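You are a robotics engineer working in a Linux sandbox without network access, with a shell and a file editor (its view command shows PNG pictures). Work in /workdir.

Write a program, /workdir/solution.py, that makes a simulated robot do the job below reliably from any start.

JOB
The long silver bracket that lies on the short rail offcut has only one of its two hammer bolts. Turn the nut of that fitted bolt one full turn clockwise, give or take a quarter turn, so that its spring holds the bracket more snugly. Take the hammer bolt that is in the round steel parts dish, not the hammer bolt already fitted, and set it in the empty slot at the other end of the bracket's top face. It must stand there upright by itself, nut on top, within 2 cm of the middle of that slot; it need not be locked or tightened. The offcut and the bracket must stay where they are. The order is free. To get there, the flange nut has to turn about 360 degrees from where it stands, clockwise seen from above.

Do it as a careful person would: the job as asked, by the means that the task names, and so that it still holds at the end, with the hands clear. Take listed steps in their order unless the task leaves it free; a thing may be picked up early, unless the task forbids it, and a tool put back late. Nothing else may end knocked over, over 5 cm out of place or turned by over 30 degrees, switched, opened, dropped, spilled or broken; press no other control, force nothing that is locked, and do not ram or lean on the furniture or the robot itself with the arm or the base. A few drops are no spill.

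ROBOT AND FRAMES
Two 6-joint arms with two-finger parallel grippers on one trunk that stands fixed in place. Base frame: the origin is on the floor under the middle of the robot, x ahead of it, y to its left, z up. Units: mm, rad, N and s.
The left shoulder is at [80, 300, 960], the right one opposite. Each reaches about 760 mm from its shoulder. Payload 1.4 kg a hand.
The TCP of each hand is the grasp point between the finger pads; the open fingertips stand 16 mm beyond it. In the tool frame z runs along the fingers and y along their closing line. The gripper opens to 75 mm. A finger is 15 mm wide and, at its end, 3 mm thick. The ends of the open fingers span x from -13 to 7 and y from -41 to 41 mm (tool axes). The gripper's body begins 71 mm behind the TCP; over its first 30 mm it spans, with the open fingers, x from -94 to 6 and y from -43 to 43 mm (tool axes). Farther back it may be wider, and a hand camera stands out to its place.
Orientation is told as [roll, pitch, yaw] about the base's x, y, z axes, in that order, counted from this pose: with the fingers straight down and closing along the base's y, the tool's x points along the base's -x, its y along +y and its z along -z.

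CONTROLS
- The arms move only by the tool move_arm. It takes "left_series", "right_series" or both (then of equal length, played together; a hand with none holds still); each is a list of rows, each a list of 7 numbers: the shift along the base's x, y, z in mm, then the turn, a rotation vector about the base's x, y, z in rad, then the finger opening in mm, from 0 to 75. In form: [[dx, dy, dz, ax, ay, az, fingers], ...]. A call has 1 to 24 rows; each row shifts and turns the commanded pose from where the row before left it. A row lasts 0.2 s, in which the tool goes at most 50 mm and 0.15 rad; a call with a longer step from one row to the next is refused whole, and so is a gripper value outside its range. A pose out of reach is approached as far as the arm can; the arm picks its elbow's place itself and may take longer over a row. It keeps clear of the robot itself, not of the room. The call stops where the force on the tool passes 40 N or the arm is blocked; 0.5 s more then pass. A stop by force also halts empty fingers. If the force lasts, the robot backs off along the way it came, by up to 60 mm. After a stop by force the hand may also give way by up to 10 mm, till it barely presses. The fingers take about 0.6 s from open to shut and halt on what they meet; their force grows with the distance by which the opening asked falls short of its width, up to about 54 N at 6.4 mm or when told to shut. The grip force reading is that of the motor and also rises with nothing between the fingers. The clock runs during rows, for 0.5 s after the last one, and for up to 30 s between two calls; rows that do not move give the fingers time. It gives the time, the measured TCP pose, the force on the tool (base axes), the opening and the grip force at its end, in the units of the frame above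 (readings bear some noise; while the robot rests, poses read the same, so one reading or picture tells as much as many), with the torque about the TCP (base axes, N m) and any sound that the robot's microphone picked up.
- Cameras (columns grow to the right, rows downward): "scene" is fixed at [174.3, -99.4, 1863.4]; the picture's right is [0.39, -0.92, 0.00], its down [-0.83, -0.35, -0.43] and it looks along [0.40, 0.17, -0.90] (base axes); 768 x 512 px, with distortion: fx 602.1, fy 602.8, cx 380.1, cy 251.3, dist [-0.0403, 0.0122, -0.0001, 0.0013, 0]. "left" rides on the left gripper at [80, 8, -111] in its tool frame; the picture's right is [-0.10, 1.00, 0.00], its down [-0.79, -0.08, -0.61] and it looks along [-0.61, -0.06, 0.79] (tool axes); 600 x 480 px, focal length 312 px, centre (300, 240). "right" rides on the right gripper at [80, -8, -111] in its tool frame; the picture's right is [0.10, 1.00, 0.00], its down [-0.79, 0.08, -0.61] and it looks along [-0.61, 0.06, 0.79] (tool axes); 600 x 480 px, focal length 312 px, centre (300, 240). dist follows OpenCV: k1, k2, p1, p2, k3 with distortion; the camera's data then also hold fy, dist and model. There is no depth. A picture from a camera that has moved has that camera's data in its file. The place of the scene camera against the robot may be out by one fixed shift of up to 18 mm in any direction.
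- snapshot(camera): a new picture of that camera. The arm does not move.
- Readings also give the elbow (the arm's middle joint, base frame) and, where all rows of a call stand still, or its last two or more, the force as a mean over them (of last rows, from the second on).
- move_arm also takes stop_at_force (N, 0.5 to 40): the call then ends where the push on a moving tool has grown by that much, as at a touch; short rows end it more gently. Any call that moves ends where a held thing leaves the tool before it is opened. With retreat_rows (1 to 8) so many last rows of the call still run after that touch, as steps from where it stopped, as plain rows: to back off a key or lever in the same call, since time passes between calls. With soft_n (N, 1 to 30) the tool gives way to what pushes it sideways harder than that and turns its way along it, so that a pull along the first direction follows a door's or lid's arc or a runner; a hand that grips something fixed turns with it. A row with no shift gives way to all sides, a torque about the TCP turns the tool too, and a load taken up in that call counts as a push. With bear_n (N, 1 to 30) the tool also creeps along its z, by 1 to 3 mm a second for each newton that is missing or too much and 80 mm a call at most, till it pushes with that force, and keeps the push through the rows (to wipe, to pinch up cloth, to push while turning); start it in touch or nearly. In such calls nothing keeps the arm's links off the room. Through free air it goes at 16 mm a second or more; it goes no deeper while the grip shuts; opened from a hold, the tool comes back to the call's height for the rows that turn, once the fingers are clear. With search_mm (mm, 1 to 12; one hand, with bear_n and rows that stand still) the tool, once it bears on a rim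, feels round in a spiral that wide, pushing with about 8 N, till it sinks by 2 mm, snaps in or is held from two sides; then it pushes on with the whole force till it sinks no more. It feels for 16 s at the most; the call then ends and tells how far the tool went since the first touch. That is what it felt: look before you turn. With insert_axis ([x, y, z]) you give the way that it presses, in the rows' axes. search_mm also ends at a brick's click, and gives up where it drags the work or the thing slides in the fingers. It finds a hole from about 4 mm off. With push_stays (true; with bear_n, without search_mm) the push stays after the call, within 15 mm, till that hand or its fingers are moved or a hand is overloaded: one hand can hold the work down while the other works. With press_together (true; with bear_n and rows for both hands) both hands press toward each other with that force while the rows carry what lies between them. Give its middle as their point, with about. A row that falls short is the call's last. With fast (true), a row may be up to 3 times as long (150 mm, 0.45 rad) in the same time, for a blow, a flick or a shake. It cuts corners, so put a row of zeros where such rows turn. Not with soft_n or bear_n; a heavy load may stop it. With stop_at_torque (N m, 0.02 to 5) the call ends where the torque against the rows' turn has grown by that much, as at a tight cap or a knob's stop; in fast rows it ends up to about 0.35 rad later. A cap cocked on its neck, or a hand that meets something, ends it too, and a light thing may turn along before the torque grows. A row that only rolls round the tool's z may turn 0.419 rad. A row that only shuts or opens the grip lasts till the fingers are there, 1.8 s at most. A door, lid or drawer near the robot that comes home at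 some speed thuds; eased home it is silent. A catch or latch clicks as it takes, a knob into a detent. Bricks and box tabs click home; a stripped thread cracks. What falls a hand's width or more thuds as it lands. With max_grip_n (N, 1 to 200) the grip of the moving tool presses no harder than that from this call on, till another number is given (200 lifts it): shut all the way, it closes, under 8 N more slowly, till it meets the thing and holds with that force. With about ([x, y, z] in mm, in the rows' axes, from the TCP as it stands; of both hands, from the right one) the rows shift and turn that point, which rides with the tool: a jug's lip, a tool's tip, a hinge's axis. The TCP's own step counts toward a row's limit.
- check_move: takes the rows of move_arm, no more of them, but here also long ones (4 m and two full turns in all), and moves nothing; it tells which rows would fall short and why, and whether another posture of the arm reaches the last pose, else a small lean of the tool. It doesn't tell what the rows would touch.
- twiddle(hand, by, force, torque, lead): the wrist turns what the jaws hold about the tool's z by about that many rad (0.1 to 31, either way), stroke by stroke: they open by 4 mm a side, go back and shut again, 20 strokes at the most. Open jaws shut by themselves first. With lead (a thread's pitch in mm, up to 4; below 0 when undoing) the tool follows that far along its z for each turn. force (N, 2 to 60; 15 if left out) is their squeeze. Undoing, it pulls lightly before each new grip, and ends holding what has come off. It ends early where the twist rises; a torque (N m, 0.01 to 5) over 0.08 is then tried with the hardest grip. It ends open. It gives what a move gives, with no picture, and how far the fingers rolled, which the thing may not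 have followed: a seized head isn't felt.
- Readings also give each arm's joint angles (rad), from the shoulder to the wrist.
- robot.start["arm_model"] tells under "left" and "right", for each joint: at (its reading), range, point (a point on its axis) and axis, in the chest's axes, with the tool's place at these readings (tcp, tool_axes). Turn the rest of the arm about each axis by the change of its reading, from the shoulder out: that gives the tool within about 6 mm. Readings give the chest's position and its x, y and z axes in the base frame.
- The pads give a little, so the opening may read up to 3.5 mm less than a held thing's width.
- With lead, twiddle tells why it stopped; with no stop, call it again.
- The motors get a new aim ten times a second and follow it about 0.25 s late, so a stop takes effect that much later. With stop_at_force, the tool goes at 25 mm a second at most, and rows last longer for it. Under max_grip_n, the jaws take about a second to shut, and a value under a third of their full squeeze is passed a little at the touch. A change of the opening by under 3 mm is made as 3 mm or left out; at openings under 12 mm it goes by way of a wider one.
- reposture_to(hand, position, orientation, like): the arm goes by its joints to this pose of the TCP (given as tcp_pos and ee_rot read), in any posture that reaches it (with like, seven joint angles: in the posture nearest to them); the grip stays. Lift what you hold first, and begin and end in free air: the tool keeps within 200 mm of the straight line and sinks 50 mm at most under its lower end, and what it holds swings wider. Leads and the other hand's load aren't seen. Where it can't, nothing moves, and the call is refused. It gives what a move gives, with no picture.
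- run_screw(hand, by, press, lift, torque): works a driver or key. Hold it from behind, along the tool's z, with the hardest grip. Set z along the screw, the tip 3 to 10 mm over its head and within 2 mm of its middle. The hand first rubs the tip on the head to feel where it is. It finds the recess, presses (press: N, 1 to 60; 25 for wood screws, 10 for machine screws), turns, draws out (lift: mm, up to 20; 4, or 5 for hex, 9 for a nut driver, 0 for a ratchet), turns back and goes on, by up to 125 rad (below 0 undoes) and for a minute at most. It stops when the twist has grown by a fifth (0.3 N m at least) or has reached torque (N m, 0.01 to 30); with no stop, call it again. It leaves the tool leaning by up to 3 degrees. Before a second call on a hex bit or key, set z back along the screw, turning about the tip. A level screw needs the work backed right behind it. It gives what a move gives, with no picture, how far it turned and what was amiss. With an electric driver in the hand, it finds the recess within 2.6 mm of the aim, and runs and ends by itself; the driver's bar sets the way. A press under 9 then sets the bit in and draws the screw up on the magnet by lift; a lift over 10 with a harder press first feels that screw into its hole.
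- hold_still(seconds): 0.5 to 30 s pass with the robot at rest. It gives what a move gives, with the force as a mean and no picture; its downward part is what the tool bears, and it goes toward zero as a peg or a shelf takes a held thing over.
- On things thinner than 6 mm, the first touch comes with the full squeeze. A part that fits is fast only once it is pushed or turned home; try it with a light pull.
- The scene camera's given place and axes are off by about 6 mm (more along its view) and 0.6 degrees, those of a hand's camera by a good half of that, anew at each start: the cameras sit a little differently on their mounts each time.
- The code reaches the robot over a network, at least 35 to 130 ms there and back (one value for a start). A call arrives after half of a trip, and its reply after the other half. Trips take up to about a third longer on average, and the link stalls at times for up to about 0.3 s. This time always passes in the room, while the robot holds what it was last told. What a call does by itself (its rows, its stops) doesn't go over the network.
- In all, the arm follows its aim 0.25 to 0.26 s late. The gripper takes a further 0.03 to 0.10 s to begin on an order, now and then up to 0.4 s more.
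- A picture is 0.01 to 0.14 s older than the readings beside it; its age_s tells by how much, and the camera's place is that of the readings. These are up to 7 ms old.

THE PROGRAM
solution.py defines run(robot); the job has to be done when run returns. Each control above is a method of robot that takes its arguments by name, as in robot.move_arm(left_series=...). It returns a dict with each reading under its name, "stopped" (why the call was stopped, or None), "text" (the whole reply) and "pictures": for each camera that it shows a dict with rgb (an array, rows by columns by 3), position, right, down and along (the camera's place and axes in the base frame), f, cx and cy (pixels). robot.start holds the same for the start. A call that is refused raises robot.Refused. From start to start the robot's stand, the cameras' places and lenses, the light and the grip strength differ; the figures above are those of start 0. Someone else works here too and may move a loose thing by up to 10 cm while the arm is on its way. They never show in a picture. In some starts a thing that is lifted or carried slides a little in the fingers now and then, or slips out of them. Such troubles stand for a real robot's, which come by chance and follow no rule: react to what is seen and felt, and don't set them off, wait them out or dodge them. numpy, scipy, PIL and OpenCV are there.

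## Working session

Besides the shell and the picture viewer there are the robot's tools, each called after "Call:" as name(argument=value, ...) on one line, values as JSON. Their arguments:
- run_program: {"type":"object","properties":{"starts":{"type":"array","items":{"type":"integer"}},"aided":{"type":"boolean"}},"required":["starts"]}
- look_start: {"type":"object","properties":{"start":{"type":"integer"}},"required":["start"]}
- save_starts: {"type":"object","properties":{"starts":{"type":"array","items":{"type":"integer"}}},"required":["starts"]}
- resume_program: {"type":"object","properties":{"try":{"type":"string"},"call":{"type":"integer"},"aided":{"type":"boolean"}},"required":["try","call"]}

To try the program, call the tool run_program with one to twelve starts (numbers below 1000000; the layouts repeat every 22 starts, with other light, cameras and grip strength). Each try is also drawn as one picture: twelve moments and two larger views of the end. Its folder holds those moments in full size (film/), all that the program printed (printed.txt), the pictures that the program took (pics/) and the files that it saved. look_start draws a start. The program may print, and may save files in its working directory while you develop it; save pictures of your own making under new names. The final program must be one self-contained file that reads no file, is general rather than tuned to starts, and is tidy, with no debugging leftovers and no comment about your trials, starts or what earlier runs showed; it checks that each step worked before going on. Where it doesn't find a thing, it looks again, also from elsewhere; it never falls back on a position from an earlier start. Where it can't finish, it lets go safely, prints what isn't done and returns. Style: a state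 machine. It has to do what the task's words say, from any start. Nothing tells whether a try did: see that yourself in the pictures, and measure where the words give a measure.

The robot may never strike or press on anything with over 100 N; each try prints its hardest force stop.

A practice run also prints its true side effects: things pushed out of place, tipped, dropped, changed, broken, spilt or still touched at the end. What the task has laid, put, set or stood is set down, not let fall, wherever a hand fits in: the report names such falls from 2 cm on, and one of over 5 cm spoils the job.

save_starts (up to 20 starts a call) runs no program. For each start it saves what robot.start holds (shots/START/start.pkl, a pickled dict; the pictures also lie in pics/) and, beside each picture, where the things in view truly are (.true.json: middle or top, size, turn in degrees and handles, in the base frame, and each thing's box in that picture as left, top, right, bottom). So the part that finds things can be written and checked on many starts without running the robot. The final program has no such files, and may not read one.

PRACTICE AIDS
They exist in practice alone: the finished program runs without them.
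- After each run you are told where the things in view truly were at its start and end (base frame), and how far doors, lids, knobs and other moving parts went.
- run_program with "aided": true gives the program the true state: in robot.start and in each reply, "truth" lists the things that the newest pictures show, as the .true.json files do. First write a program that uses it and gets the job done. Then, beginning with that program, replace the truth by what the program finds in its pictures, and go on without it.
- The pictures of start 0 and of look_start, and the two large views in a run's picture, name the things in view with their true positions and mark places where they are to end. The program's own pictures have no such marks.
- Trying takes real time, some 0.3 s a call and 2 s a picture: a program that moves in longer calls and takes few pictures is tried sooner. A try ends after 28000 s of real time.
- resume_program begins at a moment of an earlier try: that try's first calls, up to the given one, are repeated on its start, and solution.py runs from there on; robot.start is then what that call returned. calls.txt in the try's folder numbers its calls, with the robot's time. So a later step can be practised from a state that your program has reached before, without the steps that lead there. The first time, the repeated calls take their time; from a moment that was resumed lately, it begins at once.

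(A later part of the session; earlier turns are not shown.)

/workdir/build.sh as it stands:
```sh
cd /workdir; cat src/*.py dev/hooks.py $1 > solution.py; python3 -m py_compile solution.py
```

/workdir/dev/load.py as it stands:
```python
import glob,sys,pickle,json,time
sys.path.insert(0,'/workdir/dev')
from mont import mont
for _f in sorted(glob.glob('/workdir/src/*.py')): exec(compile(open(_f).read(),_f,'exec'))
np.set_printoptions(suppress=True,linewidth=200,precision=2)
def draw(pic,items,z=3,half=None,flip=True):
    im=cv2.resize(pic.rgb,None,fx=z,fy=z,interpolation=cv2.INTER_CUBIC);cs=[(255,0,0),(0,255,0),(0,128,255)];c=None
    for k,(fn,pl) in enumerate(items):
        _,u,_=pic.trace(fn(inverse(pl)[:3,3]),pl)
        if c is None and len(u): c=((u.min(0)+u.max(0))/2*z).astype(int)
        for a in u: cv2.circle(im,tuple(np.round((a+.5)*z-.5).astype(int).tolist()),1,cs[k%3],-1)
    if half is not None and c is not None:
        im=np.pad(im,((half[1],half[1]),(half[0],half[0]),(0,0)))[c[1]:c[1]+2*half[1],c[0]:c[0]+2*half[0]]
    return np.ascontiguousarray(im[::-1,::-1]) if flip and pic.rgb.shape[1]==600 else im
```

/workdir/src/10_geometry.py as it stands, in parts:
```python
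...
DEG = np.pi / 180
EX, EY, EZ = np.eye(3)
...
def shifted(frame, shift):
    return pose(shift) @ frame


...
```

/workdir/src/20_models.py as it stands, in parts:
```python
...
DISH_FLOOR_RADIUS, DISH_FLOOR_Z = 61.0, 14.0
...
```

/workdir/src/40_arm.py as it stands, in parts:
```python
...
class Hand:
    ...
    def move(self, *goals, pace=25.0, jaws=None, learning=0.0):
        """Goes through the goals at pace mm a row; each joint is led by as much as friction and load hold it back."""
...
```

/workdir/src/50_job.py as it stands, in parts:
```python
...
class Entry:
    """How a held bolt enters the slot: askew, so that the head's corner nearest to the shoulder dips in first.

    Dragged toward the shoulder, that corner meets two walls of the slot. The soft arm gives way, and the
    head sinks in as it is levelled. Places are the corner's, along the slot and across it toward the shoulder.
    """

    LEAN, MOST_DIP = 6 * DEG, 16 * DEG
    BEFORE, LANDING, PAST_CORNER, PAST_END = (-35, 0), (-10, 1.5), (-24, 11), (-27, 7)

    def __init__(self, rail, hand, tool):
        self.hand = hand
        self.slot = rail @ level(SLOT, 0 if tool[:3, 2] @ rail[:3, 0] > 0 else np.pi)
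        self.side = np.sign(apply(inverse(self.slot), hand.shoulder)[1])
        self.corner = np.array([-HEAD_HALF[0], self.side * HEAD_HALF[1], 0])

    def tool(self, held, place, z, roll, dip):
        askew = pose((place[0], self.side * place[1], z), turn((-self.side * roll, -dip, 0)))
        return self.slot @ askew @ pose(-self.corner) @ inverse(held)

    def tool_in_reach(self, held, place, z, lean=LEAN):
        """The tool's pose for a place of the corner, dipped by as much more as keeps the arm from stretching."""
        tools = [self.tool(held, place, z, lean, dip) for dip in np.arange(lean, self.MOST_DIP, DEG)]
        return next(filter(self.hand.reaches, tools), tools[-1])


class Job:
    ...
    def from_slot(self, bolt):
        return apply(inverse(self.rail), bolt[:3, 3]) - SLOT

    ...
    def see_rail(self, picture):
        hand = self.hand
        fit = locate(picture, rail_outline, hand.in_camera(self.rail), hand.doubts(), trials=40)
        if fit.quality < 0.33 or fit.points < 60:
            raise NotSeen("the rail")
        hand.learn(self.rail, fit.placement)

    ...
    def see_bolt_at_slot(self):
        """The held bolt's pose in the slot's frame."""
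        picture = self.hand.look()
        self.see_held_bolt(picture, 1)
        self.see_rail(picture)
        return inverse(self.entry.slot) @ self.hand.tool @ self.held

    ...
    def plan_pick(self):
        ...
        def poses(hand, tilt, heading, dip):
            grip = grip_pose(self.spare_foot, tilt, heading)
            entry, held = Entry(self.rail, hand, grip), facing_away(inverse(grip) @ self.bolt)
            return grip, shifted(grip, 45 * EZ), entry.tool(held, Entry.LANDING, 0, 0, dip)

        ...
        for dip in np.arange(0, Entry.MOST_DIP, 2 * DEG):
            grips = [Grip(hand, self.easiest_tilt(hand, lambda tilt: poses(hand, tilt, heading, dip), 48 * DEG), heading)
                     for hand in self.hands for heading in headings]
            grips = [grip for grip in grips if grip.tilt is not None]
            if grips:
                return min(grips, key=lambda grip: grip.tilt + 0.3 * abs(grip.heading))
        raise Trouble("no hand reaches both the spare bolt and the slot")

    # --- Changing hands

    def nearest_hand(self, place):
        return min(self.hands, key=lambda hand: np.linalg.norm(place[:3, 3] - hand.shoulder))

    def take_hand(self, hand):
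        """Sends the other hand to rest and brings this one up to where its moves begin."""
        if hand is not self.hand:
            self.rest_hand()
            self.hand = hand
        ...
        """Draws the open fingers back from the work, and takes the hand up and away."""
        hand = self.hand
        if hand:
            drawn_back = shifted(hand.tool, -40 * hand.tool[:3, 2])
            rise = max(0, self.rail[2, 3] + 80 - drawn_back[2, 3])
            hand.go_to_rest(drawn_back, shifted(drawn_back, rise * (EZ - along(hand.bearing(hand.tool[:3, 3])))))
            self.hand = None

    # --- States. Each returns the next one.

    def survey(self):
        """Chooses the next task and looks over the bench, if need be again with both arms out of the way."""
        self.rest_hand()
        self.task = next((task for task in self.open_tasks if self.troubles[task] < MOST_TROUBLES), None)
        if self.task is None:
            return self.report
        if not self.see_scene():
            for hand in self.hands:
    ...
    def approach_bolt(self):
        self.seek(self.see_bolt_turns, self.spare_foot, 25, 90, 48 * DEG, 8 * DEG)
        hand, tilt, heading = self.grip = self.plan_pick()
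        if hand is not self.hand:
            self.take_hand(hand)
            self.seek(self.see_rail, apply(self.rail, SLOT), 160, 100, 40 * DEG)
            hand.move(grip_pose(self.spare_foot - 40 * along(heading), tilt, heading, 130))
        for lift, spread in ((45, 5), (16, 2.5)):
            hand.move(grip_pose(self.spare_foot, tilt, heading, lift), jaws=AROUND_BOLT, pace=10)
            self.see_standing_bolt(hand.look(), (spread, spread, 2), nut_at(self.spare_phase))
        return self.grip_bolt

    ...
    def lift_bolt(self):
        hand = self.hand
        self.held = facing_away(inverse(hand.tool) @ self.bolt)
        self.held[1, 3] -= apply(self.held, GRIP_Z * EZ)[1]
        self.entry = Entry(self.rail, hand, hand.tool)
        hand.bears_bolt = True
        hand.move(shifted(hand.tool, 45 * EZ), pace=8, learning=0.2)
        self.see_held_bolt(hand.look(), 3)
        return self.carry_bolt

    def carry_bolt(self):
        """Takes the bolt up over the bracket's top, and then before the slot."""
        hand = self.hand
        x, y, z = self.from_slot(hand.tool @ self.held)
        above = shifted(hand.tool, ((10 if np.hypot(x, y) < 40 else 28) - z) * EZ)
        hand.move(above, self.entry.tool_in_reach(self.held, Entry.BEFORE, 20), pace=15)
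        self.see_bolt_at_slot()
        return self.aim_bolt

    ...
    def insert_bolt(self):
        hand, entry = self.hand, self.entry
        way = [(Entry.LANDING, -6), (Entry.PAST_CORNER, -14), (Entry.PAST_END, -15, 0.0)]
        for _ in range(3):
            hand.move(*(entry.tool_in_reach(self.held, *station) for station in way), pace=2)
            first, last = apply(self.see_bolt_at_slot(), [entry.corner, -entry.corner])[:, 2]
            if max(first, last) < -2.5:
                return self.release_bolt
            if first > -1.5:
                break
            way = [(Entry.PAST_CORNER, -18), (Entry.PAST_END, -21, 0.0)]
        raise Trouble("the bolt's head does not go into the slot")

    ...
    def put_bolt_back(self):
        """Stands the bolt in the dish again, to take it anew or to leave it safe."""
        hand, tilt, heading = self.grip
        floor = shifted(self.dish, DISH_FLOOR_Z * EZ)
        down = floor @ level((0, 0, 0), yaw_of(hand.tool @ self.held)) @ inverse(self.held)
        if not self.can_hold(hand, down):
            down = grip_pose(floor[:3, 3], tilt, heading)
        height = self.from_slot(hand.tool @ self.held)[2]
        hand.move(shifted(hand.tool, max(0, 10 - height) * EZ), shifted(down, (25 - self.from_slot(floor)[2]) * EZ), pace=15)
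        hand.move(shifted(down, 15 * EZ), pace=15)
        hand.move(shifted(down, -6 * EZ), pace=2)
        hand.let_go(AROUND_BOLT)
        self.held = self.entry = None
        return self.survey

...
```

```bash
cd /workdir && cat dev/hooks.py dev/skip.py dev/exp1.py dev/show.py; ls dev; cat runs/022*/notes.txt | head -150
```

```text
import pickle, time, traceback
np.set_printoptions(suppress=True,linewidth=200,precision=2)
LOG=[];CUR={};OUT=[]
class Rec:
    def __init__(s,r): s._r=r;s.start=r.start;s.Refused=r.Refused;s.last=r.start;s.truth=r.start.get('truth');s.n=0
    def __getattr__(s,n):
        f=getattr(s._r,n)
        def g(**kw):
            e={'hands':{h.name:dict(aim=h.aim.copy(),error=h.error_at(h.angles),mount=h.mount.copy(),given=h.given_mount.copy(),opening=h.opening,leads=h.leads.copy()) for h in CUR['job'].hands},
               'job':{k:(v.copy() if isinstance(v,np.ndarray) else v) for k,v in vars(CUR['job']).items() if isinstance(v,(np.ndarray,float,int))}}
            o=f(**kw);s.n+=1
            if 'clock' in o and 'left_opening' in o: s.last=o
            if 'truth' in o: s.truth=o['truth']
            e.update({k:v for k,v in o.items() if k!='pictures'})
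            e['call']=n;e['kw']=kw;e['pics']=o.get('pictures',{});e['n']=s.n;e['state']=CUR.get('state')
            if o.get('stopped'): note('STOPPED',o['stopped'])
            if 'sound' in o['text'] or 'hear' in o['text']: note('SOUND',[l for l in o['text'].split('\n') if 'sound' in l or 'hear' in l])
            LOG.append(e);return o
        return g
def note(*a): OUT.append(' '.join(['[%d]'%CUR['r'].n]+['%.2f'%x if isinstance(x,float) else str(x) for x in a]))
def tr(name): return [t for t in (CUR['r'].truth or []) if t['name']==name]
def is_fitted(t):
    r=tr('rail offcut');return bool(r) and abs(t['centre'][1]-r[0]['centre'][1])<8 and abs(t['centre'][2]-962)<3
def truth_bolt(fitted=False): return [(t['centre'],t['yaw'],t['tilt']) for t in tr('hammer bolt') if is_fitted(t)==fitted]
def truth_nut(): return [t['now'] for t in tr('flange nut')]
def FT():
    n=CUR['job'].hand.name;l=CUR['r'].last;return l[n+'_ft_force'],l[n+'_moment']
def spy(cls,name,after=None,before=None):
    f=getattr(cls,name,None)
    if f is None: return
    def g(s,*a,**k):
        if before: before(s,*a,**k)
        try: o=f(s,*a,**k)
        except Trouble as t:
            if not getattr(t,'told',0): t.told=1;note('TROUBLE in',name,t,Q())
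            raise
        if after: after(s,o,*a,**k)
        return o
    g.__name__=name;setattr(cls,name,g)
_refine=refine;FITS=[]
def refine(*a,**k): f=_refine(*a,**k);FITS.append(f);return f
_locate=locate
def locate(*a,**k):
    n=len(FITS);f=_locate(*a,**k);del FITS[n:];FITS.append(f);return f
def Q():
    f=max(FITS,key=lambda f:f.quality) if FITS else None;del FITS[:]
    return 'q %.2f/%d'%(f.quality,f.points) if f else ''
def six(e): return '%s %s'%(np.round(e[:3],1),np.round(e[3:]/DEG,1))
spy(Job,'__init__',lambda s,o,*a:CUR.update(job=s))
def _st(name): return lambda s,*a:(CUR.update(state=name),note('==',name))
for _n in 'survey find_nut check_nut grip_nut turn_nut find_bolt approach_bolt grip_bolt lift_bolt carry_bolt aim_bolt insert_bolt release_bolt check_bolt put_bolt_back recover report'.split(): spy(Job,_n,before=_st(_n))
spy(Hand,'find_mount',lambda s,o,*a:note('mount',Q(),six(offset(s.given_mount,s.mount))))
spy(Hand,'learn',lambda s,o,*a:note('rail',Q(),'surprise',six(s.error_at(s.angles)-CUR['e0']),'err',six(s.error_at(s.angles))),lambda s,*a:CUR.update(e0=s.error_at(s.angles)))
spy(Job,'see_fitted_nut',lambda s,o:note('nut',Q(),np.round(s.nut-s.fitted_foot,1),'turned %.1f'%(s.nut_turned/DEG),truth_nut(),truth_bolt(1)))
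spy(Job,'see_scene',lambda s,o,*a:note('scene',o,Q(),s.rail[:3,3],s.dish[:3,3]))
spy(Job,'see_standing_bolt',lambda s,o,*a,**k:note('bolt',Q(),s.bolt[:3,3],'vs slot',s.from_slot(s.bolt),'lean %.1f'%(lean_of(s.hand.camera@o)/DEG),truth_bolt()),lambda s,*a,**k:FITS and note('before',Q()))
spy(Job,'see_bolt_turns',lambda s,o,*a:note('turns',Q(),yaw_of(s.bolt)/DEG,s.spare_phase/DEG))
spy(Job,'see_held_bolt',lambda s,o,*a:note('held',Q(),apply(s.held,GRIP_Z*EZ),turn_of(s.held[:3,:3]@CUR['h0'][:3,:3].T)/DEG,s.hand.opening,truth_bolt()),lambda s,*a:CUR.update(h0=s.held))
spy(Job,'see_bolt_at_slot',lambda s,b:note('AT SLOT',apply(b,s.entry.corner),apply(b,-s.entry.corner),turn_of(b[:3,:3])/DEG,*FT()))
spy(Job,'plan_pick',lambda s,g:note('plan',g.hand.name,g.tilt/DEG,g.heading/DEG))
spy(Job,'plan_stroke',lambda s,g:note('stroke',g[0].tilt/DEG,g[0].heading/DEG,g[1]/DEG))
spy(Hand,'settle',lambda s,o,goal,tol,p,**k:note('settle',o,apply(s.tool,p)-apply(goal,p),'elbow %.2f'%s.angles[2]))
spy(Hand,'set_jaws',lambda s,o,j:note('jaws',j,s.opening,*FT(),truth_bolt(CUR['state'].endswith('nut'))))
spy(Hand,'move',lambda s,o,*g,**k:note('moved',six(offset(g[-1],s.tool)),'elbow %.2f'%s.angles[2],*FT()) if not k.get('learning') or CUR['state'] in('carry_bolt','aim_bolt','insert_bolt') else 0)
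_run=run
def run(robot):
    del LOG[:];del OUT[:]
    r=CUR['r']=Rec(robot)
    try: _run(r)
    except Exception: note(traceback.format_exc());raise
    finally:
        pickle.dump(dict(start=r.start,log=LOG),open('log.pkl','wb'));open('notes.txt','w').write('\n'.join(OUT)+'\n')

_i=Job.__init__
def _init(s,r): _i(s,r);s.open_tasks.remove(TURN_NUT)
Job.__init__=_init
_i=Job.__init__
def _init(s,r): _i(s,r);s.open_tasks.remove(TURN_NUT)
Job.__init__=_init
L=(-10,1.5)
VAR={
 'v0':(6,[(L,-6),((-24,11),-14),((-27,7),-15,0)],2),
 'hard':(6,[(L,-18),((-23,11),-22),((-23,7),-22,0)],2),
 'lean9':(9,[(L,-14),((-23,11),-20),((-23,7),-22,0)],2),
 'yfirst':(7,[((-9,1.5),-16),((-11,10),-20),((-23,9),-22),((-23,7),-22,0)],2),
 'search':(1,None,0),
}
RES=[]
def experiment(s):
    hand,entry=s.hand,s.entry;rng=np.random.default_rng(1)
    for rep in range(3):
      jit=rng.normal(size=2)*(1.5,1.0)
      for name,(lean,way,pace) in VAR.items():
        lean*=DEG
        land=np.array(L if way else (-16,6))+jit
        hand.move(entry.tool_in_reach(s.held,land,7,lean),pace=3,learning=0.2)
        s.see_bolt_at_slot()
        hand.settle(entry.tool_in_reach(s.held,land,5,lean),(3,2,3) if way else (2,1.3,3),apply(s.held,entry.corner),rounds=3)
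        txt=''
        if way:
            hand.move(*(entry.tool_in_reach(s.held,np.array(w[0])+jit,w[1],w[2] if len(w)>2 else lean) for w in way),pace=pace)
        else:
            r=s.robot.move_arm(**{hand.name+'_series':[[0,0,0,0,0,0,0]]*6},bear_n=8,search_mm=5,insert_axis=[0,0,-1])
            hand.take_readings(r);txt=[l for l in r['text'].split('\n') if not l.startswith(('left','right','chest'))];hand.aim=hand.reading
        b=s.see_bolt_at_slot()
        RES.append('%-7s %s %s %s %s elbow %.2f F %s %s'%(name,np.round(apply(b,entry.corner),1),np.round(apply(b,-entry.corner),1),np.round(turn_of(b[:3,:3])/DEG,1),truth_bolt(),hand.angles[2],FT()[0],txt))
        open('exp.txt','w').write('\n'.join(RES)+'\n')
        if not way:
            hand.aim_is_known=False
            hand.move(shifted(hand.tool,12*EZ),entry.tool_in_reach(s.held,(-45,0),50),pace=8)
            o=Rotation.from_matrix(hand.aim[:3,:3]@FINGERS_DOWN).as_euler('xyz');b4=offset(hand.aim,hand.reading)
            r=s.robot.reposture_to(hand=hand.name,position=hand.aim[:3,3].tolist(),orientation=o.tolist(),like=hand.posture);hand.take_readings(r)
            RES.append('  resync %s -> %s'%(six(b4),six(offset(hand.aim,hand.reading))))
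            hand.move(entry.tool_in_reach(s.held,Entry.BEFORE,20),pace=8);s.see_bolt_at_slot()
        else: s.carry_bolt()
    return None
Job.aim_bolt=experiment
_r2=run
def run(robot):
    del RES[:];_r2(robot)
from load import *
def note(*a): pass
_C={}
def rundir(run):
    a=run.split('.');return glob.glob('/workdir/runs/%03d_start%s'%(int(a[0]),a[1] if len(a)>1 else '*'))[0]
def log(run):
    if run not in _C:
        _C.clear();_C[run]=pickle.load(open(rundir(run)+'/log.pkl','rb'))['log']
    return _C[run]
def shot(run,n):
    L=log(run);e=L[n-1];nx=L[min(n,len(L)-1)];nm=list(e['pics'])[0];p=Picture(e['pics'][nm])
    if nm=='scene': return p,p.camera,nx['job'],None,e
    h=nx['hands'][nm];tool=moved(p.camera@inverse(h['given']),h['error'])
    return p,tool@h['mount'],nx['job'],h,e
def render(run,n,z=2,what='rbhd'):
    p,cam,j,h,e=shot(run,n);it=[];c=inverse(cam)
    if 'r' in what: it.append((rail_outline,c@j['rail']))
    full=visible(washer,flange,stud,nut_at(j['spare_phase']),hammer_head)
    if e['state'] in('lift_bolt','carry_bolt','aim_bolt','insert_bolt','put_bolt_back') and 'held' in j and h: it.append((full,inverse(h['mount'])@j['held']))
    elif 'bolt' in j: it.append((full,c@j['bolt']))
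    if 'd' in what: it.append((dish_outline,c@j['dish']))
    im=draw(p,it,z=z);cv2.putText(im,'%s:%d'%(run,n),(10,im.shape[0]-10),0,.7,(255,0,255),2);return im
if __name__=='__main__':
    z=float(sys.argv[1]);top=int(sys.argv[2]);ims=[render(*(lambda a:(a[0],int(a[1])))(a.split(':')),z=z)[int(top*z):] for a in sys.argv[3:]]
    mont([np.ascontiguousarray(i) for i in ims],'/workdir/v/a.png',max(1,min(len(ims),int(1850//ims[0].shape[1]))),flip=False)
ba0.py
ba1.py
ba2.py
c1.py
e1.py
e2.py
e3.py
e4.py
e5.py
e6.py
exp1.py
f0.py
f1.py
hooks.py
j1.py
j2.py
j3.py
k1.py
kin.py
l1.py
lib0.py
load.py
m1.py
mont.py
n1.py
n2.py
p1.py
p2.py
show.py
skip.py
t_scene.py
t_scene2.py
v10.py
v8.py
v9.py
[0] == survey
[1] scene True q 0.53/130 [574.17 225.17 980.35] [598.32 -54.84 874.3 ]
[1] == find_bolt
[2] moved [-1.   0.4  1.3] [ 0.1 -0.4 -0.1] elbow 1.88 [1.4, 0.4, -0.5] [0.01, 0.0, 0.02]
[3] jaws 75 75.00 [1.0, 0.0, -1.4] [0.01, -0.01, 0.03] [([610.0, -70.0, 890.0], 180.0, 0)]
[4] moved [-0.5  0.6 -2.3] [-0.1  0.6  0.1] elbow 0.83 [-3.4, -2.9, -2.8] [0.0, -0.03, -0.07]
[6] mount q 0.72/106 [-0.1 -1.9  1.2] [-0.  -0.2  0.1]
[6] rail q 0.59/476 surprise [-16.4  20.8  25.4] [ 1.4 -1.6 -1.9] err [-16.4  20.8  25.4] [ 1.4 -1.6 -1.9]
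[7] moved [-1.7 -0.5 -3.1] [-0.2  0.5 -0.2] elbow 0.76 [-8.1, -1.6, -3.5] [-0.03, 0.0, -0.08]
[9] before q 0.62/94
[9] bolt q 0.63/84 [598.83 -57.26 886.19] vs slot [  28.4  -182.29  -94.16] lean 0.7 [([610.0, -70.0, 890.0], 180.0, 0)]
[9] == approach_bolt
[10] moved [ 0.2  1.6 -4.5] [ 0.1  0.5 -0.2] elbow 1.24 [1.0, 0.6, 2.4] [-0.01, 0.02, -0.02]
[12] bolt q 0.58/84 [601.34 -53.8  886.06] vs slot [  30.9  -178.81  -94.29] lean 0.5 [([610.0, -70.0, 890.0], 180.0, 0)]
[12] turns q 0.48/92 0.00 9.99
[12] plan right 66.00 9.99
[13] moved [-1.4 -0.8 -3.4] [-0.3  0.6 -0. ] elbow 1.59 [1.4, 0.6, 1.9] [-0.02, 0.04, 0.05]
[15] bolt q 0.46/131 [600.41 -50.72 886.94] vs slot [  29.94 -175.73  -93.4 ] lean 0.4 [([610.0, -70.0, 890.0], 180.0, 0)]
[16] moved [-0.8 -1.1 -3.1] [-0.3  0.6 -0. ] elbow 1.64 [0.3, -0.3, 1.7] [-0.02, 0.08, 0.03]
[18] bolt q 0.43/85 [599.46 -50.07 885.55] vs slot [  28.99 -175.09  -94.79] lean 0.5 [([610.0, -70.0, 890.0], 180.0, 0)]
[18] == grip_bolt
[20] settle True [ 0.01 -0.92 -0.56] elbow 1.68
[22] bolt q 0.42/33 [599.39 -49.98 886.01] vs slot [  28.92 -175.    -94.34] lean 0.4 [([610.0, -70.0, 890.0], 180.0, 0)]
[23] jaws 0 16.70 [1.5, 0.0, -0.1] [0.03, 0.12, 0.06] [([610.0, -71.0, 890.0], 180.0, 1)]
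[23] == lift_bolt
[26] held q 0.50/143 [ 6.47  0.09 14.9 ] [ 0.51 -2.    1.67] 16.70 [([610.0, -70.0, 931.0], 180.0, 1)]
[26] == carry_bolt
[27] moved [-2.8 -0.7 -4.8] [-0.4  0.5  0. ] elbow 1.11 [-6.6, -8.6, -3.8] [0.02, 0.03, 0.04]
[29] held q 0.49/144 [ 6.08 -0.04 15.57] [-0.02 -0.41  0.21] 16.70 [([558.0, 110.0, 997.0], -179.0, 6)]
[29] rail q 0.62/220 surprise [-0.9 -3.8 -4.2] [-0.8 -0.1  0.9] err [-17.3  17.4  25.2] [ 1.8 -1.6 -0.7]
[29] AT SLOT [-38.08  -5.36  11.3 ] [-4.5   6.94 15.9 ] [ 5.2  -5.92  0.86] [-3.3, -5.5, -2.8] [-0.01, 0.02, 0.03]
[30] moved [-2.2 -0.2 -1.9] [-0.1  0.1  0.1] elbow 0.96 [-5.3, -4.2, -1.0] [0.03, -0.02, -0.04]
[32] held q 0.48/144 [ 5.95 -0.11 15.84] [-0.28  0.27  0.02] 16.70 [([582.0, 114.0, 991.0], -180.0, 6)]
[32] rail q 0.63/197 surprise [-1.7  2.2 -0.2] [0.1 0.  0.2] err [-19.1  19.4  25.2] [ 1.8 -1.6 -0.5]
[32] AT SLOT [-13.37  -0.55   4.92] [20.3  11.55  9.48] [ 6.07 -5.54  0.58] [-5.5, -4.5, -1.7] [0.04, -0.03, -0.03]
[33] moved [-1.1 -0.1  1.2] [ 0.2 -0.1  0. ] elbow 0.96 [-2.6, -2.5, -1.4] [0.01, 0.02, 0.04]
[33] settle True [-1.06  0.14  1.16] elbow 0.96
[35] moved [2.7 2.2 8.6] [ 1.9 -1.5 -0.2] elbow 0.78 [-4.4, -6.7, -2.5] [0.05, -0.1, 0.03]
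[37] held q 0.52/105 [ 5.83 -0.04 15.63] [-0.73 -6.24 -1.18] 16.70 [([580.0, 111.0, 978.0], 180.0, 5)]
[37] rail q 0.59/124 surprise [ 2.9 -2.5 -0.4] [ 0.1  0.1 -0.5] err [-16.1  17.   24.3] [ 1.9 -1.6 -1. ]
[37] AT SLOT [-15.22  -6.26  -8.3 ] [18.33  5.95 -3.28] [ 2.33 -7.66  0.52] [-3.9, -6.7, -3.2] [0.1, -0.11, 0.05]
[37] == carry_bolt
[38] moved [-2.6  0.5 -4. ] [-0.2  0.5  0.4] elbow 0.78 [2.5, 1.4, -1.4] [0.02, -0.03, 0.03]
[40] held q 0.57/146 [ 5.71 -0.05 15.77] [0.43 0.42 0.16] 16.70 [([558.0, 117.0, 1001.0], 180.0, 6)]
[40] rail q 0.56/242 surprise [-0.2  1.6 -0.4] [-0.2  0.1  0.3] err [-16.4  18.6  23.8] [ 1.7 -1.4 -0.7]
[40] AT SLOT [-38.41   1.66  15.89] [-4.64 13.63 20.01] [ 5.52 -5.01  0.29] [2.6, 2.0, -1.1] [-0.02, 0.0, 0.04]
[41] moved [-3.   2.1 -3.8] [-0.2  0.8  0.3] elbow 0.79 [-3.3, -4.4, -2.2] [-0.05, 0.09, 0.0]
[43] held q 0.56/145 [ 5.74 -0.03 15.91] [ 0.02  0.36 -0.15] 16.70 [([580.0, 116.0, 990.0], -180.0, 7)]
[43] rail q 0.59/185 surprise [-2.5  1.5  0.3] [ 0.1 -0.2  0.2] err [-18.9  20.   24.4] [ 1.8 -1.6 -0.5]
[43] AT SLOT [-15.68   0.96   3.49] [17.89 13.02  8.82] [ 5.68 -7.    0.57] [-4.0, -4.3, -1.5] [-0.03, 0.07, -0.02]
[44] moved [-0.7 -0.6 -3.8] [-0.1  0.5  0.3] elbow 0.77 [-4.6, -4.7, -3.6] [-0.03, 0.02, 0.01]
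[45] moved [-1.9  0.2 -3.3] [-0.3  0.3  0.1] elbow 0.77 [-6.4, -6.1, -2.8] [0.07, -0.02, 0.02]
[46] moved [-0.3 -0.5 -1.9] [-0.1  0.3 -0.1] elbow 0.76 [-0.5, 0.3, -0.7] [-0.04, 0.06, 0.03]
[46] settle True [-0.57 -0.58 -1.88] elbow 0.76
[48] moved [ 2.6  2.9 13.7] [ 1.7 -1.6  0.2] elbow 0.74 [3.1, 3.2, 2.7] [-0.03, 0.08, 0.0]
[50] held q 0.49/101 [ 5.77 -0.04 15.81] [-0.33 -0.7  -0.2 ] 16.70 [([580.0, 111.0, 977.0], 180.0, 5)]
[50] rail q 0.59/126 surprise [ 2.6 -2.9  0.5] [ 0.1 -0.  -0.5] err [-16.2  17.2  24.6] [ 1.9 -1.6 -1.1]
[50] AT SLOT [-15.34  -6.14  -8.38] [18.38  5.75 -3.67] [ 1.93 -7.27 -0.04] [-0.6, -0.4, 0.7] [-0.01, 0.11, 0.05]
[50] == carry_bolt
[51] moved [0.2 0.1 1. ] [ 0.2 -0.1  0.3] elbow 0.77 [6.4, 7.2, 2.0] [-0.06, 0.08, 0.01]
[53] held q 0.56/146 [ 5.67 -0.03 16.06] [ 0.23  0.7  -0.05] 16.70 [([561.0, 116.0, 1006.0], -180.0, 6)]
[53] rail q 0.59/236 surprise [ 0.2  1.2 -0.6] [-0.3  0.1  0.3] err [-16.2  18.3  24. ] [ 1.6 -1.4 -0.8]
[53] AT SLOT [-34.83   1.14  20.28] [-1.12 13.21 24.59] [ 5.63 -5.28  0.49] [5.7, 4.8, 0.6] [-0.05, 0.05, 0.02]
[54] moved [-0.7 -0.5  3.2] [ 0.  -0.   0.2] elbow 0.95 [3.4, 3.7, 0.2] [-0.05, 0.07, -0.05]
[56] held q 0.52/145 [ 5.77 -0.06 15.85] [ 0.06 -0.11  0.04] 16.70 [([582.0, 112.0, 997.0], 180.0, 11)]
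[56] rail q 0.64/201 surprise [-2.9  1.8  0.3] [ 0.1 -0.1  0.2] err [-19.   19.9  24.8] [ 1.7 -1.6 -0.6]
[56] AT SLOT [-13.1   -1.08  10.43] [20.26 10.51 17.77] [ 9.15 -9.23  0.32] [3.5, 4.1, 0.1] [-0.05, 0.06, -0.06]
[57] moved [-1.4 -0.   2.6] [ 0. -0. -0.] elbow 0.94 [-4.8, -3.7, -1.9] [-0.06, 0.06, -0.02]
[57] settle True [-1.34 -0.06  2.61] elbow 0.94
[59] moved [ 1.8  2.4 13.8] [ 2.  -1.8  0. ] elbow 0.77 [-5.6, -6.1, -1.1] [0.14, -0.04, 0.02]
[61] held q 0.53/104 [ 5.74 -0.03 15.92] [-0.28 -1.39 -0.14] 16.70 [([580.0, 110.0, 978.0], 180.0, 7)]
[61] rail q 0.61/125 surprise [ 2.3 -3.   0.3] [ 0.3 -0.  -0.5] err [-16.5  17.2  24.5] [ 2.  -1.7 -1.1]
[61] AT SLOT [-15.61  -6.17  -8.28] [18.05  5.62 -2.91] [ 2.46 -8.22 -0.15] [-5.0, -6.0, -1.4] [0.11, 0.0, 0.05]
[61] == carry_bolt
[62] moved [-0.6  1.2  2.3] [ 0.3 -0.5  0. ] elbow 0.79 [5.3, 5.7, 1.5] [-0.04, 0.02, 0.0]
[64] held q 0.57/146 [ 5.69 -0.05 15.89] [ 0.24 -0.08  0.08] 16.70 [([560.0, 118.0, 1008.0], 180.0, 8)]
[64] rail q 0.58/239 surprise [ 0.7  1.3 -0.6] [-0.3  0.2  0.5] err [-16.1  18.4  23.9] [ 1.7 -1.4 -0.6]
[64] AT SLOT [-34.59   2.6   21.62] [-0.99 14.46 27.23] [ 6.08 -7.34  0.28] [5.3, 4.9, 1.7] [-0.06, 0.0, 0.01]
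[65] moved [-0.9 -0.3  0.8] [-0.2 -0.2 -0.1] elbow 0.78 [-5.6, -5.2, -3.0] [-0.07, 0.07, -0.01]
[67] held q 0.56/146 [ 5.67 -0.08 15.88] [0.05 0.01 0.1 ] 16.70 [([582.0, 113.0, 995.0], 180.0, 9)]
[67] rail q 0.60/202 surprise [-2.6  1.7  0.6] [ 0.  -0.   0.1] err [-18.6  20.   24.8] [ 1.7 -1.5 -0.5]
[67] AT SLOT [-12.84  -0.99   8.36] [20.75 10.57 14.65] [ 6.95 -8.21 -0.07] [-6.4, -5.4, -2.4] [-0.01, 0.05, -0.04]
[68] moved [-0.3  0.4  5.1] [ 0.5 -0.6 -0.2] elbow 0.78 [-2.6, -1.5, -0.3] [-0.01, 0.08, -0.05]
[69] moved [-1.  -0.   1.6] [ 0.1 -0.2  0.1] elbow 0.79 [-2.1, -2.4, -0.9] [-0.04, 0.01, -0.05]
[69] settle True [-0.8   0.09  1.6 ] elbow 0.79
[71] moved [ 2.3  2.6 13.9] [ 2.2 -2.  -0.4] elbow 0.81 [0.3, -1.6, 0.7] [0.02, 0.02, 0.05]
[73] held q 0.50/104 [ 5.64 -0.04 15.83] [-0.4  -1.47 -0.13] 16.70 [([579.0, 110.0, 978.0], 179.0, 8)]
[73] rail q 0.60/124 surprise [ 2.2 -3.1  0.3] [ 0.2 -0.1 -0.5] err [-16.2  17.   24.8] [ 2.  -1.6 -1. ]
[73] AT SLOT [-15.    -5.83  -8.26] [18.53  5.61 -1.49] [  2.64 -10.54  -0.68] [-0.6, -1.2, 0.5] [0.06, 0.0, 0.08]
[73] == carry_bolt
[74] moved [-3.9 -2.7 -1.8] [-0.4  0.3  0.3] elbow 0.85 [5.1, 6.1, 0.9] [-0.01, 0.0, 0.05]
[76] held q 0.56/147 [ 5.42 -0.04 16.06] [ 0.02 -0.91 -0.45] 16.70 [([556.0, 114.0, 1004.0], -179.0, 10)]
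[76] rail q 0.57/240 surprise [ 0.1  1.5 -0.6] [-0.3  0.1  0.1] err [-16.4  18.5  24. ] [ 1.7 -1.5 -0.9]
[76] AT SLOT [-38.18  -2.    17.42] [-4.87 10.1  24.13] [ 5.08 -9.57  0.7 ] [4.7, 4.2, 1.2] [-0.02, -0.02, 0.03]
[77] moved [-0.3 -1.3  2.1] [ 0.2 -0.5  0.1] elbow 0.83 [-4.9, -3.6, -1.2] [-0.02, 0.11, 0.04]
[79] held q 0.55/146 [ 5.42 -0.05 16.18] [ 0.16 -0.48  0.1 ] 16.70 [([575.0, 111.0, 996.0], -179.0, 12)]
[79] rail q 0.62/205 surprise [-2.4  2.   0.3] [ 0.1 -0.1  0.4] err [-19.   20.3  24.5] [ 1.8 -1.7 -0.4]
[79] AT SLOT [-17.18  -5.78   9.28] [15.72  6.28 17.85] [  1.41 -14.08   0.31] [-3.3, -3.5, -1.7] [-0.02, 0.09, 0.01]
[80] moved [-0.8 -0.9 -1.2] [ 0.2 -0.3 -0.1] elbow 0.81 [-5.5, -6.1, -6.1] [-0.03, -0.11, -0.03]
[80] settle True [-0.5  -0.7  -1.22] elbow 0.81
[83] held q 0.35/81 [ 6.04 -0.04 16.59] [-0.19  0.46  0.16] 16.70 [([582.0, 111.0, 977.0], 179.0, 4)]
[83] TROUBLE in see_bolt_at_slot the rail is not seen q 0.52/40
[83] == recover
[84] == carry_bolt
[85] moved [  6.4   1.4 -28.8] [-2.1  0.7  0.6] elbow 0.79 [-3.0, -7.4, -1.8] [0.03, -0.26, -0.07]
[87] held q 0.47/99 [ 3.48 -0.34 17.02] [ 1.43 -9.63  1.05] 16.70 [([574.0, 111.0, 981.0], 180.0, 21)]
[87] rail q 0.57/139 surprise [ 4.2 -4.9  0.7] [ 0.1 -0.1 -0.9] err [-14.2  15.7  25. ] [ 1.8 -1.8 -1.4]
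[87] AT SLOT [-16.5   -3.84  -7.24] [16.13  6.29  4.33] [  5.65 -17.83  -2.17] [-0.1, -5.3, -0.6] [-0.04, -0.23, -0.08]
[88] moved [ -4.9   0.4 -15. ] [-3.5  0.7  1.1] elbow 0.40 [2.9, 2.3, 8.3] [-0.11, 0.04, -0.06]
[90] held q 0.46/101 [ 3.48 -0.44 16.93] [ 0.56  0.37 -0.07] 16.70 [([577.0, 112.0, 980.0], -179.0, 16)]
[90] rail q 0.54/159 surprise [-0.  -0.   0.7] [ 0.   0.1 -0. ] err [-14.2  15.7  25.4] [ 1.8 -1.7 -1.5]
[90] AT SLOT [-15.06  -5.34  -7.33] [17.68  7.13  1.29] [  2.18 -13.94   1.11] [4.2, 3.0, 8.1] [-0.16, 0.1, -0.11]
[91] moved [ -5.2  -0.7 -11.8] [-3.   0.2  1.3] elbow 0.60 [3.9, 2.9, 4.7] [-0.09, -0.1, -0.1]
[92] moved [ -2.7   0.1 -12.9] [-3.3  0.5  1.1] elbow 0.50 [-5.5, -5.5, 3.9] [-0.2, -0.06, -0.08]
[93] moved [ -3.6  -0.8 -11.8] [-2.6  0.7  1.5] elbow 0.56 [-1.3, -3.6, -0.3] [-0.08, -0.15, -0.08]
[93] settle False [ -4.28  -3.09 -11.95] elbow 0.56
[95] moved [9.8 3.8 7. ] [ 0.2 -2.4 -1. ] elbow 0.53 [6.2, 3.4, 8.3] [-0.08, 0.08, -0.01]
[97] held q 0.44/105 [ 3.7  -0.51 16.87] [ 0.19 -0.15  0.4 ] 16.70 [([576.0, 113.0, 980.0], -179.0, 16)]
[97] rail q 0.54/144 surprise [ 1.1 -0.4  0.2] [ 0.1 -0.1 -0.1] err [-13.4  15.2  25.7] [ 2.  -1.9 -1.6]
[97] AT SLOT [-13.55  -3.99  -7.84] [19.18  6.99  2.62] [  0.39 -17.69  -1.65] [3.8, 0.2, 7.4] [-0.06, 0.0, 0.05]
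[97] == carry_bolt
[98] moved [ 11.7  -5.2 -27. ] [-2.1  0.1 -0.5] elbow 0.71 [-1.3, -7.5, -3.0] [-0.07, -0.27, -0.08]
[100] held q 0.49/98 [ 1.87 -0.41 17.86] [-0.27 -9.93  0.61] 16.70 [([571.0, 110.0, 982.0], 180.0, 29)]
[100] rail q 0.55/176 surprise [-0.3  0.7 -1. ] [-0.1  0.2  0.3] err [-13.5  15.9  24.5] [ 1.8 -1.6 -1.3]
[100] AT SLOT [-15.07  -4.14  -7.4 ] [15.72  6.82  7.88] [  6.4  -24.33  -0.26] [1.4, -3.2, -1.8] [-0.05, -0.28, -0.11]
[100] TROUBLE in move the right arm does not reach that far 
[100] == recover
[101] == carry_bolt
[101] TROUBLE in move the right arm does not reach that far 
[101] == recover
[102] == put_bolt_back
[103] moved [-36.8  77.6 -35.7] [ 4.6  4.6 14. ] elbow 1.44 [1.6, 12.9, -0.7] [0.31, 0.03, -0.18]
[104] STOPPED stopped in row 15 (right hand): the arm was blocked; the commanded pose is now the measured one
[104] TROUBLE in move the right arm stopped short: stopped in row 15 (right hand): the arm was blocked; the commanded pose is now the measured one 
[104] == recover
[106] == carry_bolt
[106] TROUBLE in move the right arm does not reach that far 
[106] == recover
[107] == carry_bolt
[107] TROUBLE in move the right arm does not reach that far 
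[107] == recover
[108] == put_bolt_back
[109] moved [ 5.6 -6.4 -7.9] [-1.7  1.  -1.6] elbow 1.34 [-5.1, -1.9, -3.4] [-0.02, -0.01, 0.03]
[110] moved [ -1.8  -2.5 -17.9] [-1.7  3.  -0.4] elbow 1.64 [1.0, -0.2, 0.4] [-0.09, 0.09, -0.01]
[111] moved [ 5.9 -0.7  1. ] [-0.4 -0.3 -0.9] elbow 1.66 [0.4, -0.6, 2.7] [-0.09, 0.11, 0.02]
[112] moved [ 2.8 -1.9  0. ] [-0.5  0.2 -0.8] elbow 1.64 [-5.3, -2.9, 0.0] [0.1, -0.04, 0.01]
[113] jaws 54 53.80 [-4.7, -3.1, 0.7] [0.07, -0.08, 0.06] [([622.0, -71.0, 890.0], 177.0, 0), ([590.0, 132.0, 962.0], -172.0, 0)]
[113] == survey
[114] moved [ 3.7 -5.6 -4.6] [-1.3  1.8 -0.3] elbow 1.88 [-1.4, 1.5, -2.9] [-0.03, -0.05, -0.04]
[115] jaws 75 74.70 [-2.1, 1.3, -0.9] [-0.04, -0.03, -0.03] [([622.0, -71.0, 890.0], 177.0, 0), ([590.0, 132.0, 962.0], -172.0, 0)]
```

```bash
cd /workdir && for d in runs/022*; do echo $d; cut -c1-150 $d/exp.txt; done
```

```text
runs/022_start2002
v0      [-15.2  -6.3  -8.3] [18.3  5.9 -3.3] [ 2.3 -7.7  0.5] [([580.0, 111.0, 978.0], 180.0, 5)] elbow 0.78 F [-3.9, -6.7, -3.2] 
hard    [-15.3  -6.1  -8.4] [18.4  5.7 -3.7] [ 1.9 -7.3 -0. ] [([580.0, 111.0, 977.0], 180.0, 5)] elbow 0.74 F [-0.6, -0.4, 0.7] 
lean9   [-15.6  -6.2  -8.3] [18.   5.6 -2.9] [ 2.5 -8.2 -0.2] [([580.0, 110.0, 978.0], 180.0, 7)] elbow 0.77 F [-5.0, -6.0, -1.4] 
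yfirst  [-15.   -5.8  -8.3] [18.5  5.6 -1.5] [  2.6 -10.5  -0.7] [([579.0, 110.0, 978.0], 179.0, 8)] elbow 0.81 F [-0.6, -1.2, 0.5] 
v0      [-13.6  -4.   -7.8] [19.2  7.   2.6] [  0.4 -17.7  -1.6] [([576.0, 113.0, 980.0], -179.0, 16)] elbow 0.53 F [3.8, 0.2, 7.4] 
runs/022_start3003
v0      [-15.8  -6.2  -8.6] [18.3  5.3 -7.2] [ 1.4 -1.9 -0.9] [([532.0, 11.0, 976.0], -180.0, 1)] elbow 1.07 F [-3.9, -4.7, -3.1] 
hard    [-12.6  -5.1  -7.6] [21.9  5.5 -8.4] [ 0.3  1.4 -2.3] [([534.0, 11.0, 977.0], 179.0, 4)] elbow 1.07 F [-5.2, -5.6, -1.9] 
lean9   [-12.5  -5.3  -8.9] [21.7  6.2 -7.5] [ 0.9 -2.  -1. ] [([534.0, 12.0, 976.0], 180.0, 1)] elbow 1.25 F [-4.1, -4.2, -0.7] 
yfirst  [-13.5  -5.8  -8.7] [20.7  5.7 -7.5] [ 1.  -1.7 -0.8] [([533.0, 11.0, 976.0], -180.0, 1)] elbow 1.25 F [-3.2, -2.7, 0.1] 
search  [ 1.5 -2.6 -3.2] [35.4  7.1  4.6] [  5.3 -11.4  -3.4] [([544.0, 11.0, 984.0], -180.0, 8)] elbow 1.54 F [-1.9, -3.2, 3.9] ['clock: 161.6', 'the
  resync [-24.   -0.3 -68.6] [-6.   9.9  3.2] -> [ -4.6   0.2 -21.7] [-1.7  2.8  0.6]
v0      [-17.3  -6.5  -7.5] [16.4  5.1 -1.5] [ 1.2 -9.7 -0.6] [([528.0, 11.0, 979.0], -180.0, 11)] elbow 0.81 F [3.1, -0.5, 1.5] 
hard    [-15.3  -6.3  -8.8] [18.3  5.1 -2.3] [  0.9 -10.7  -0.9] [([529.0, 11.0, 978.0], 179.0, 8)] elbow 0.76 F [-3.6, -5.0, -1.8] 
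lean9   [-16.5  -5.9  -8.4] [17.2  5.7 -2.2] [  1.3 -10.1  -0.6] [([529.0, 12.0, 978.0], 179.0, 8)] elbow 0.75 F [-4.1, -4.6, -1.3] 
yfirst  [-13.1  -3.6  -1. ] [20.4  8.2  5.6] [  1.4 -10.8  -0.3] [([532.0, 14.0, 986.0], 179.0, 8)] elbow 0.73 F [-5.0, -4.9, -1.4] 
search  [-14.8   5.3  -0.7] [19.6 16.   1.3] [-0.3 -3.5 -2.3] [([533.0, 23.0, 984.0], 175.0, 0)] elbow 1.24 F [-5.6, -5.5, 6.9] ['clock: 278.6', 'the 
  resync [-17.2   0.6 -61.2] [-4.5  7.9  3.6] -> [ -2.9  -1.8 -22.1] [-2.3  2.7  0.3]
v0      [-19.2  -8.8  -0.7] [15.1  2.6  1. ] [ 1.5 -2.4 -0.9] [([528.0, 8.0, 984.0], 179.0, 2)] elbow 1.29 F [-3.4, -4.8, -0.3] 
hard    [-14.3  -5.9  -7.5] [20.   5.6 -6.5] [ 1.3 -1.3 -0.9] [([533.0, 11.0, 977.0], 180.0, 3)] elbow 1.29 F [-4.0, -4.5, -1.6] 
lean9   [-14.9  -5.6  -8.5] [19.2  6.1 -6.3] [ 1.4 -3.4 -0.6] [([532.0, 11.0, 976.0], 179.0, 2)] elbow 1.38 F [-3.9, -5.2, -0.2] 
yfirst  [-15.9  -6.   -8.6] [18.3  5.8 -7. ] [ 1.2 -2.2 -0.4] [([532.0, 11.0, 976.0], -180.0, 1)] elbow 1.35 F [-4.4, -4.9, -1.5] 
search  [-13.6  -3.5  -7.5] [20.9  7.5 -5.7] [ 5.  -1.4 -1.7] [([535.0, 11.0, 977.0], 180.0, 4)] elbow 1.61 F [-1.8, -4.3, 4.0] ['clock: 410.0', 'the 
```

```bash
cd /workdir && rm -rf src_v3 && cp -r src src_v3 && python3 - <<'EOF'
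import re
p='src/50_job.py';s=open(p).read()
def rep(a,b):
    global s
    assert s.count(a)==1,(a,s.count(a));s=s.replace(a,b)
rep("LEAN, MOST_DIP = 6 * DEG, 16 * DEG","LEAN, MOST_DIP = 7 * DEG, 16 * DEG")
rep("(-24, 11), (-27, 7)","(-23, 11), (-23, 7)")
rep("fit.points < 60","fit.points < 35")
rep("return grip, shifted(grip, 45 * EZ), entry","return grip, shifted(grip, 30 * EZ), entry")
rep("hand.move(shifted(hand.tool, 45 * EZ), pace=8, learning=0.2)","hand.move(shifted(hand.tool, 35 * EZ), pace=8, learning=0.2)")
rep('''        """Takes the bolt up over the bracket's top, and then before the slot."""
        hand = self.hand
        x, y, z = self.from_slot(hand.tool @ self.held)
        above = shifted(hand.tool, ((10 if np.hypot(x, y) < 40 else 28) - z) * EZ)
        hand.move(above, self.entry.tool_in_reach(self.held, Entry.BEFORE, 20), pace=15)
        self.see_bolt_at_slot()
''','''        if not self.raise_bolt():
            return self.release_bolt
        self.hand.move(self.entry.tool_in_reach(self.held, Entry.BEFORE, 20), pace=15)
        self.see_bolt_at_slot()
''')
rep('''        way = [(Entry.LANDING, -6), (Entry.PAST_CORNER, -14), (Entry.PAST_END, -15, 0.0)]
        for _ in range(3):''','''        way = [(Entry.LANDING, -16), (Entry.PAST_CORNER, -21), (Entry.PAST_END, -22, 0.0)]
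        for _ in range(2):''')
rep("if max(first, last) < -2.5:","if max(first, last) < -1.2:")
rep("way = [(Entry.PAST_CORNER, -18), (Entry.PAST_END, -21, 0.0)]","way = [(Entry.PAST_CORNER, -24), (Entry.PAST_END, -26, 0.0)]")
rep('''        hand, tilt, heading = self.grip
        floor = shifted(self.dish, DISH_FLOOR_Z * EZ)
''','''        if not self.raise_bolt():
            return self.release_bolt
        hand, tilt, heading = self.grip
        floor = shifted(self.dish, DISH_FLOOR_Z * EZ)
''')
rep('''        height = self.from_slot(hand.tool @ self.held)[2]
        hand.move(shifted(hand.tool, max(0, 10 - height) * EZ), shifted(down, (25 - self.from_slot(floor)[2]) * EZ), pace=15)
        hand.move(shifted(down, 15 * EZ), pace=15)
''','''        hand.move(shifted(down, (25 - self.from_slot(floor)[2]) * EZ), shifted(down, 15 * EZ), pace=15)
''')
rep('''    # --- States. Each returns the next one.
''','''    def raise_bolt(self):
        """Takes the held bolt straight up, so that its head cannot drag the bracket, and tells whether it is above it."""
        hand = self.hand
        for _ in range(4):
            height = self.from_slot(hand.tool @ self.held)[2]
            if height > 12:
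                return True
            hand.move(shifted(hand.tool, (26 - height) * EZ), pace=12)
        return False

    # --- States. Each returns the next one.
''')
rep("    # --- Changing hands\n","    # --- Moves that several states share\n")
open(p,'w').write(s)
EOF
sh build.sh && echo ok
```

```text
ok
```

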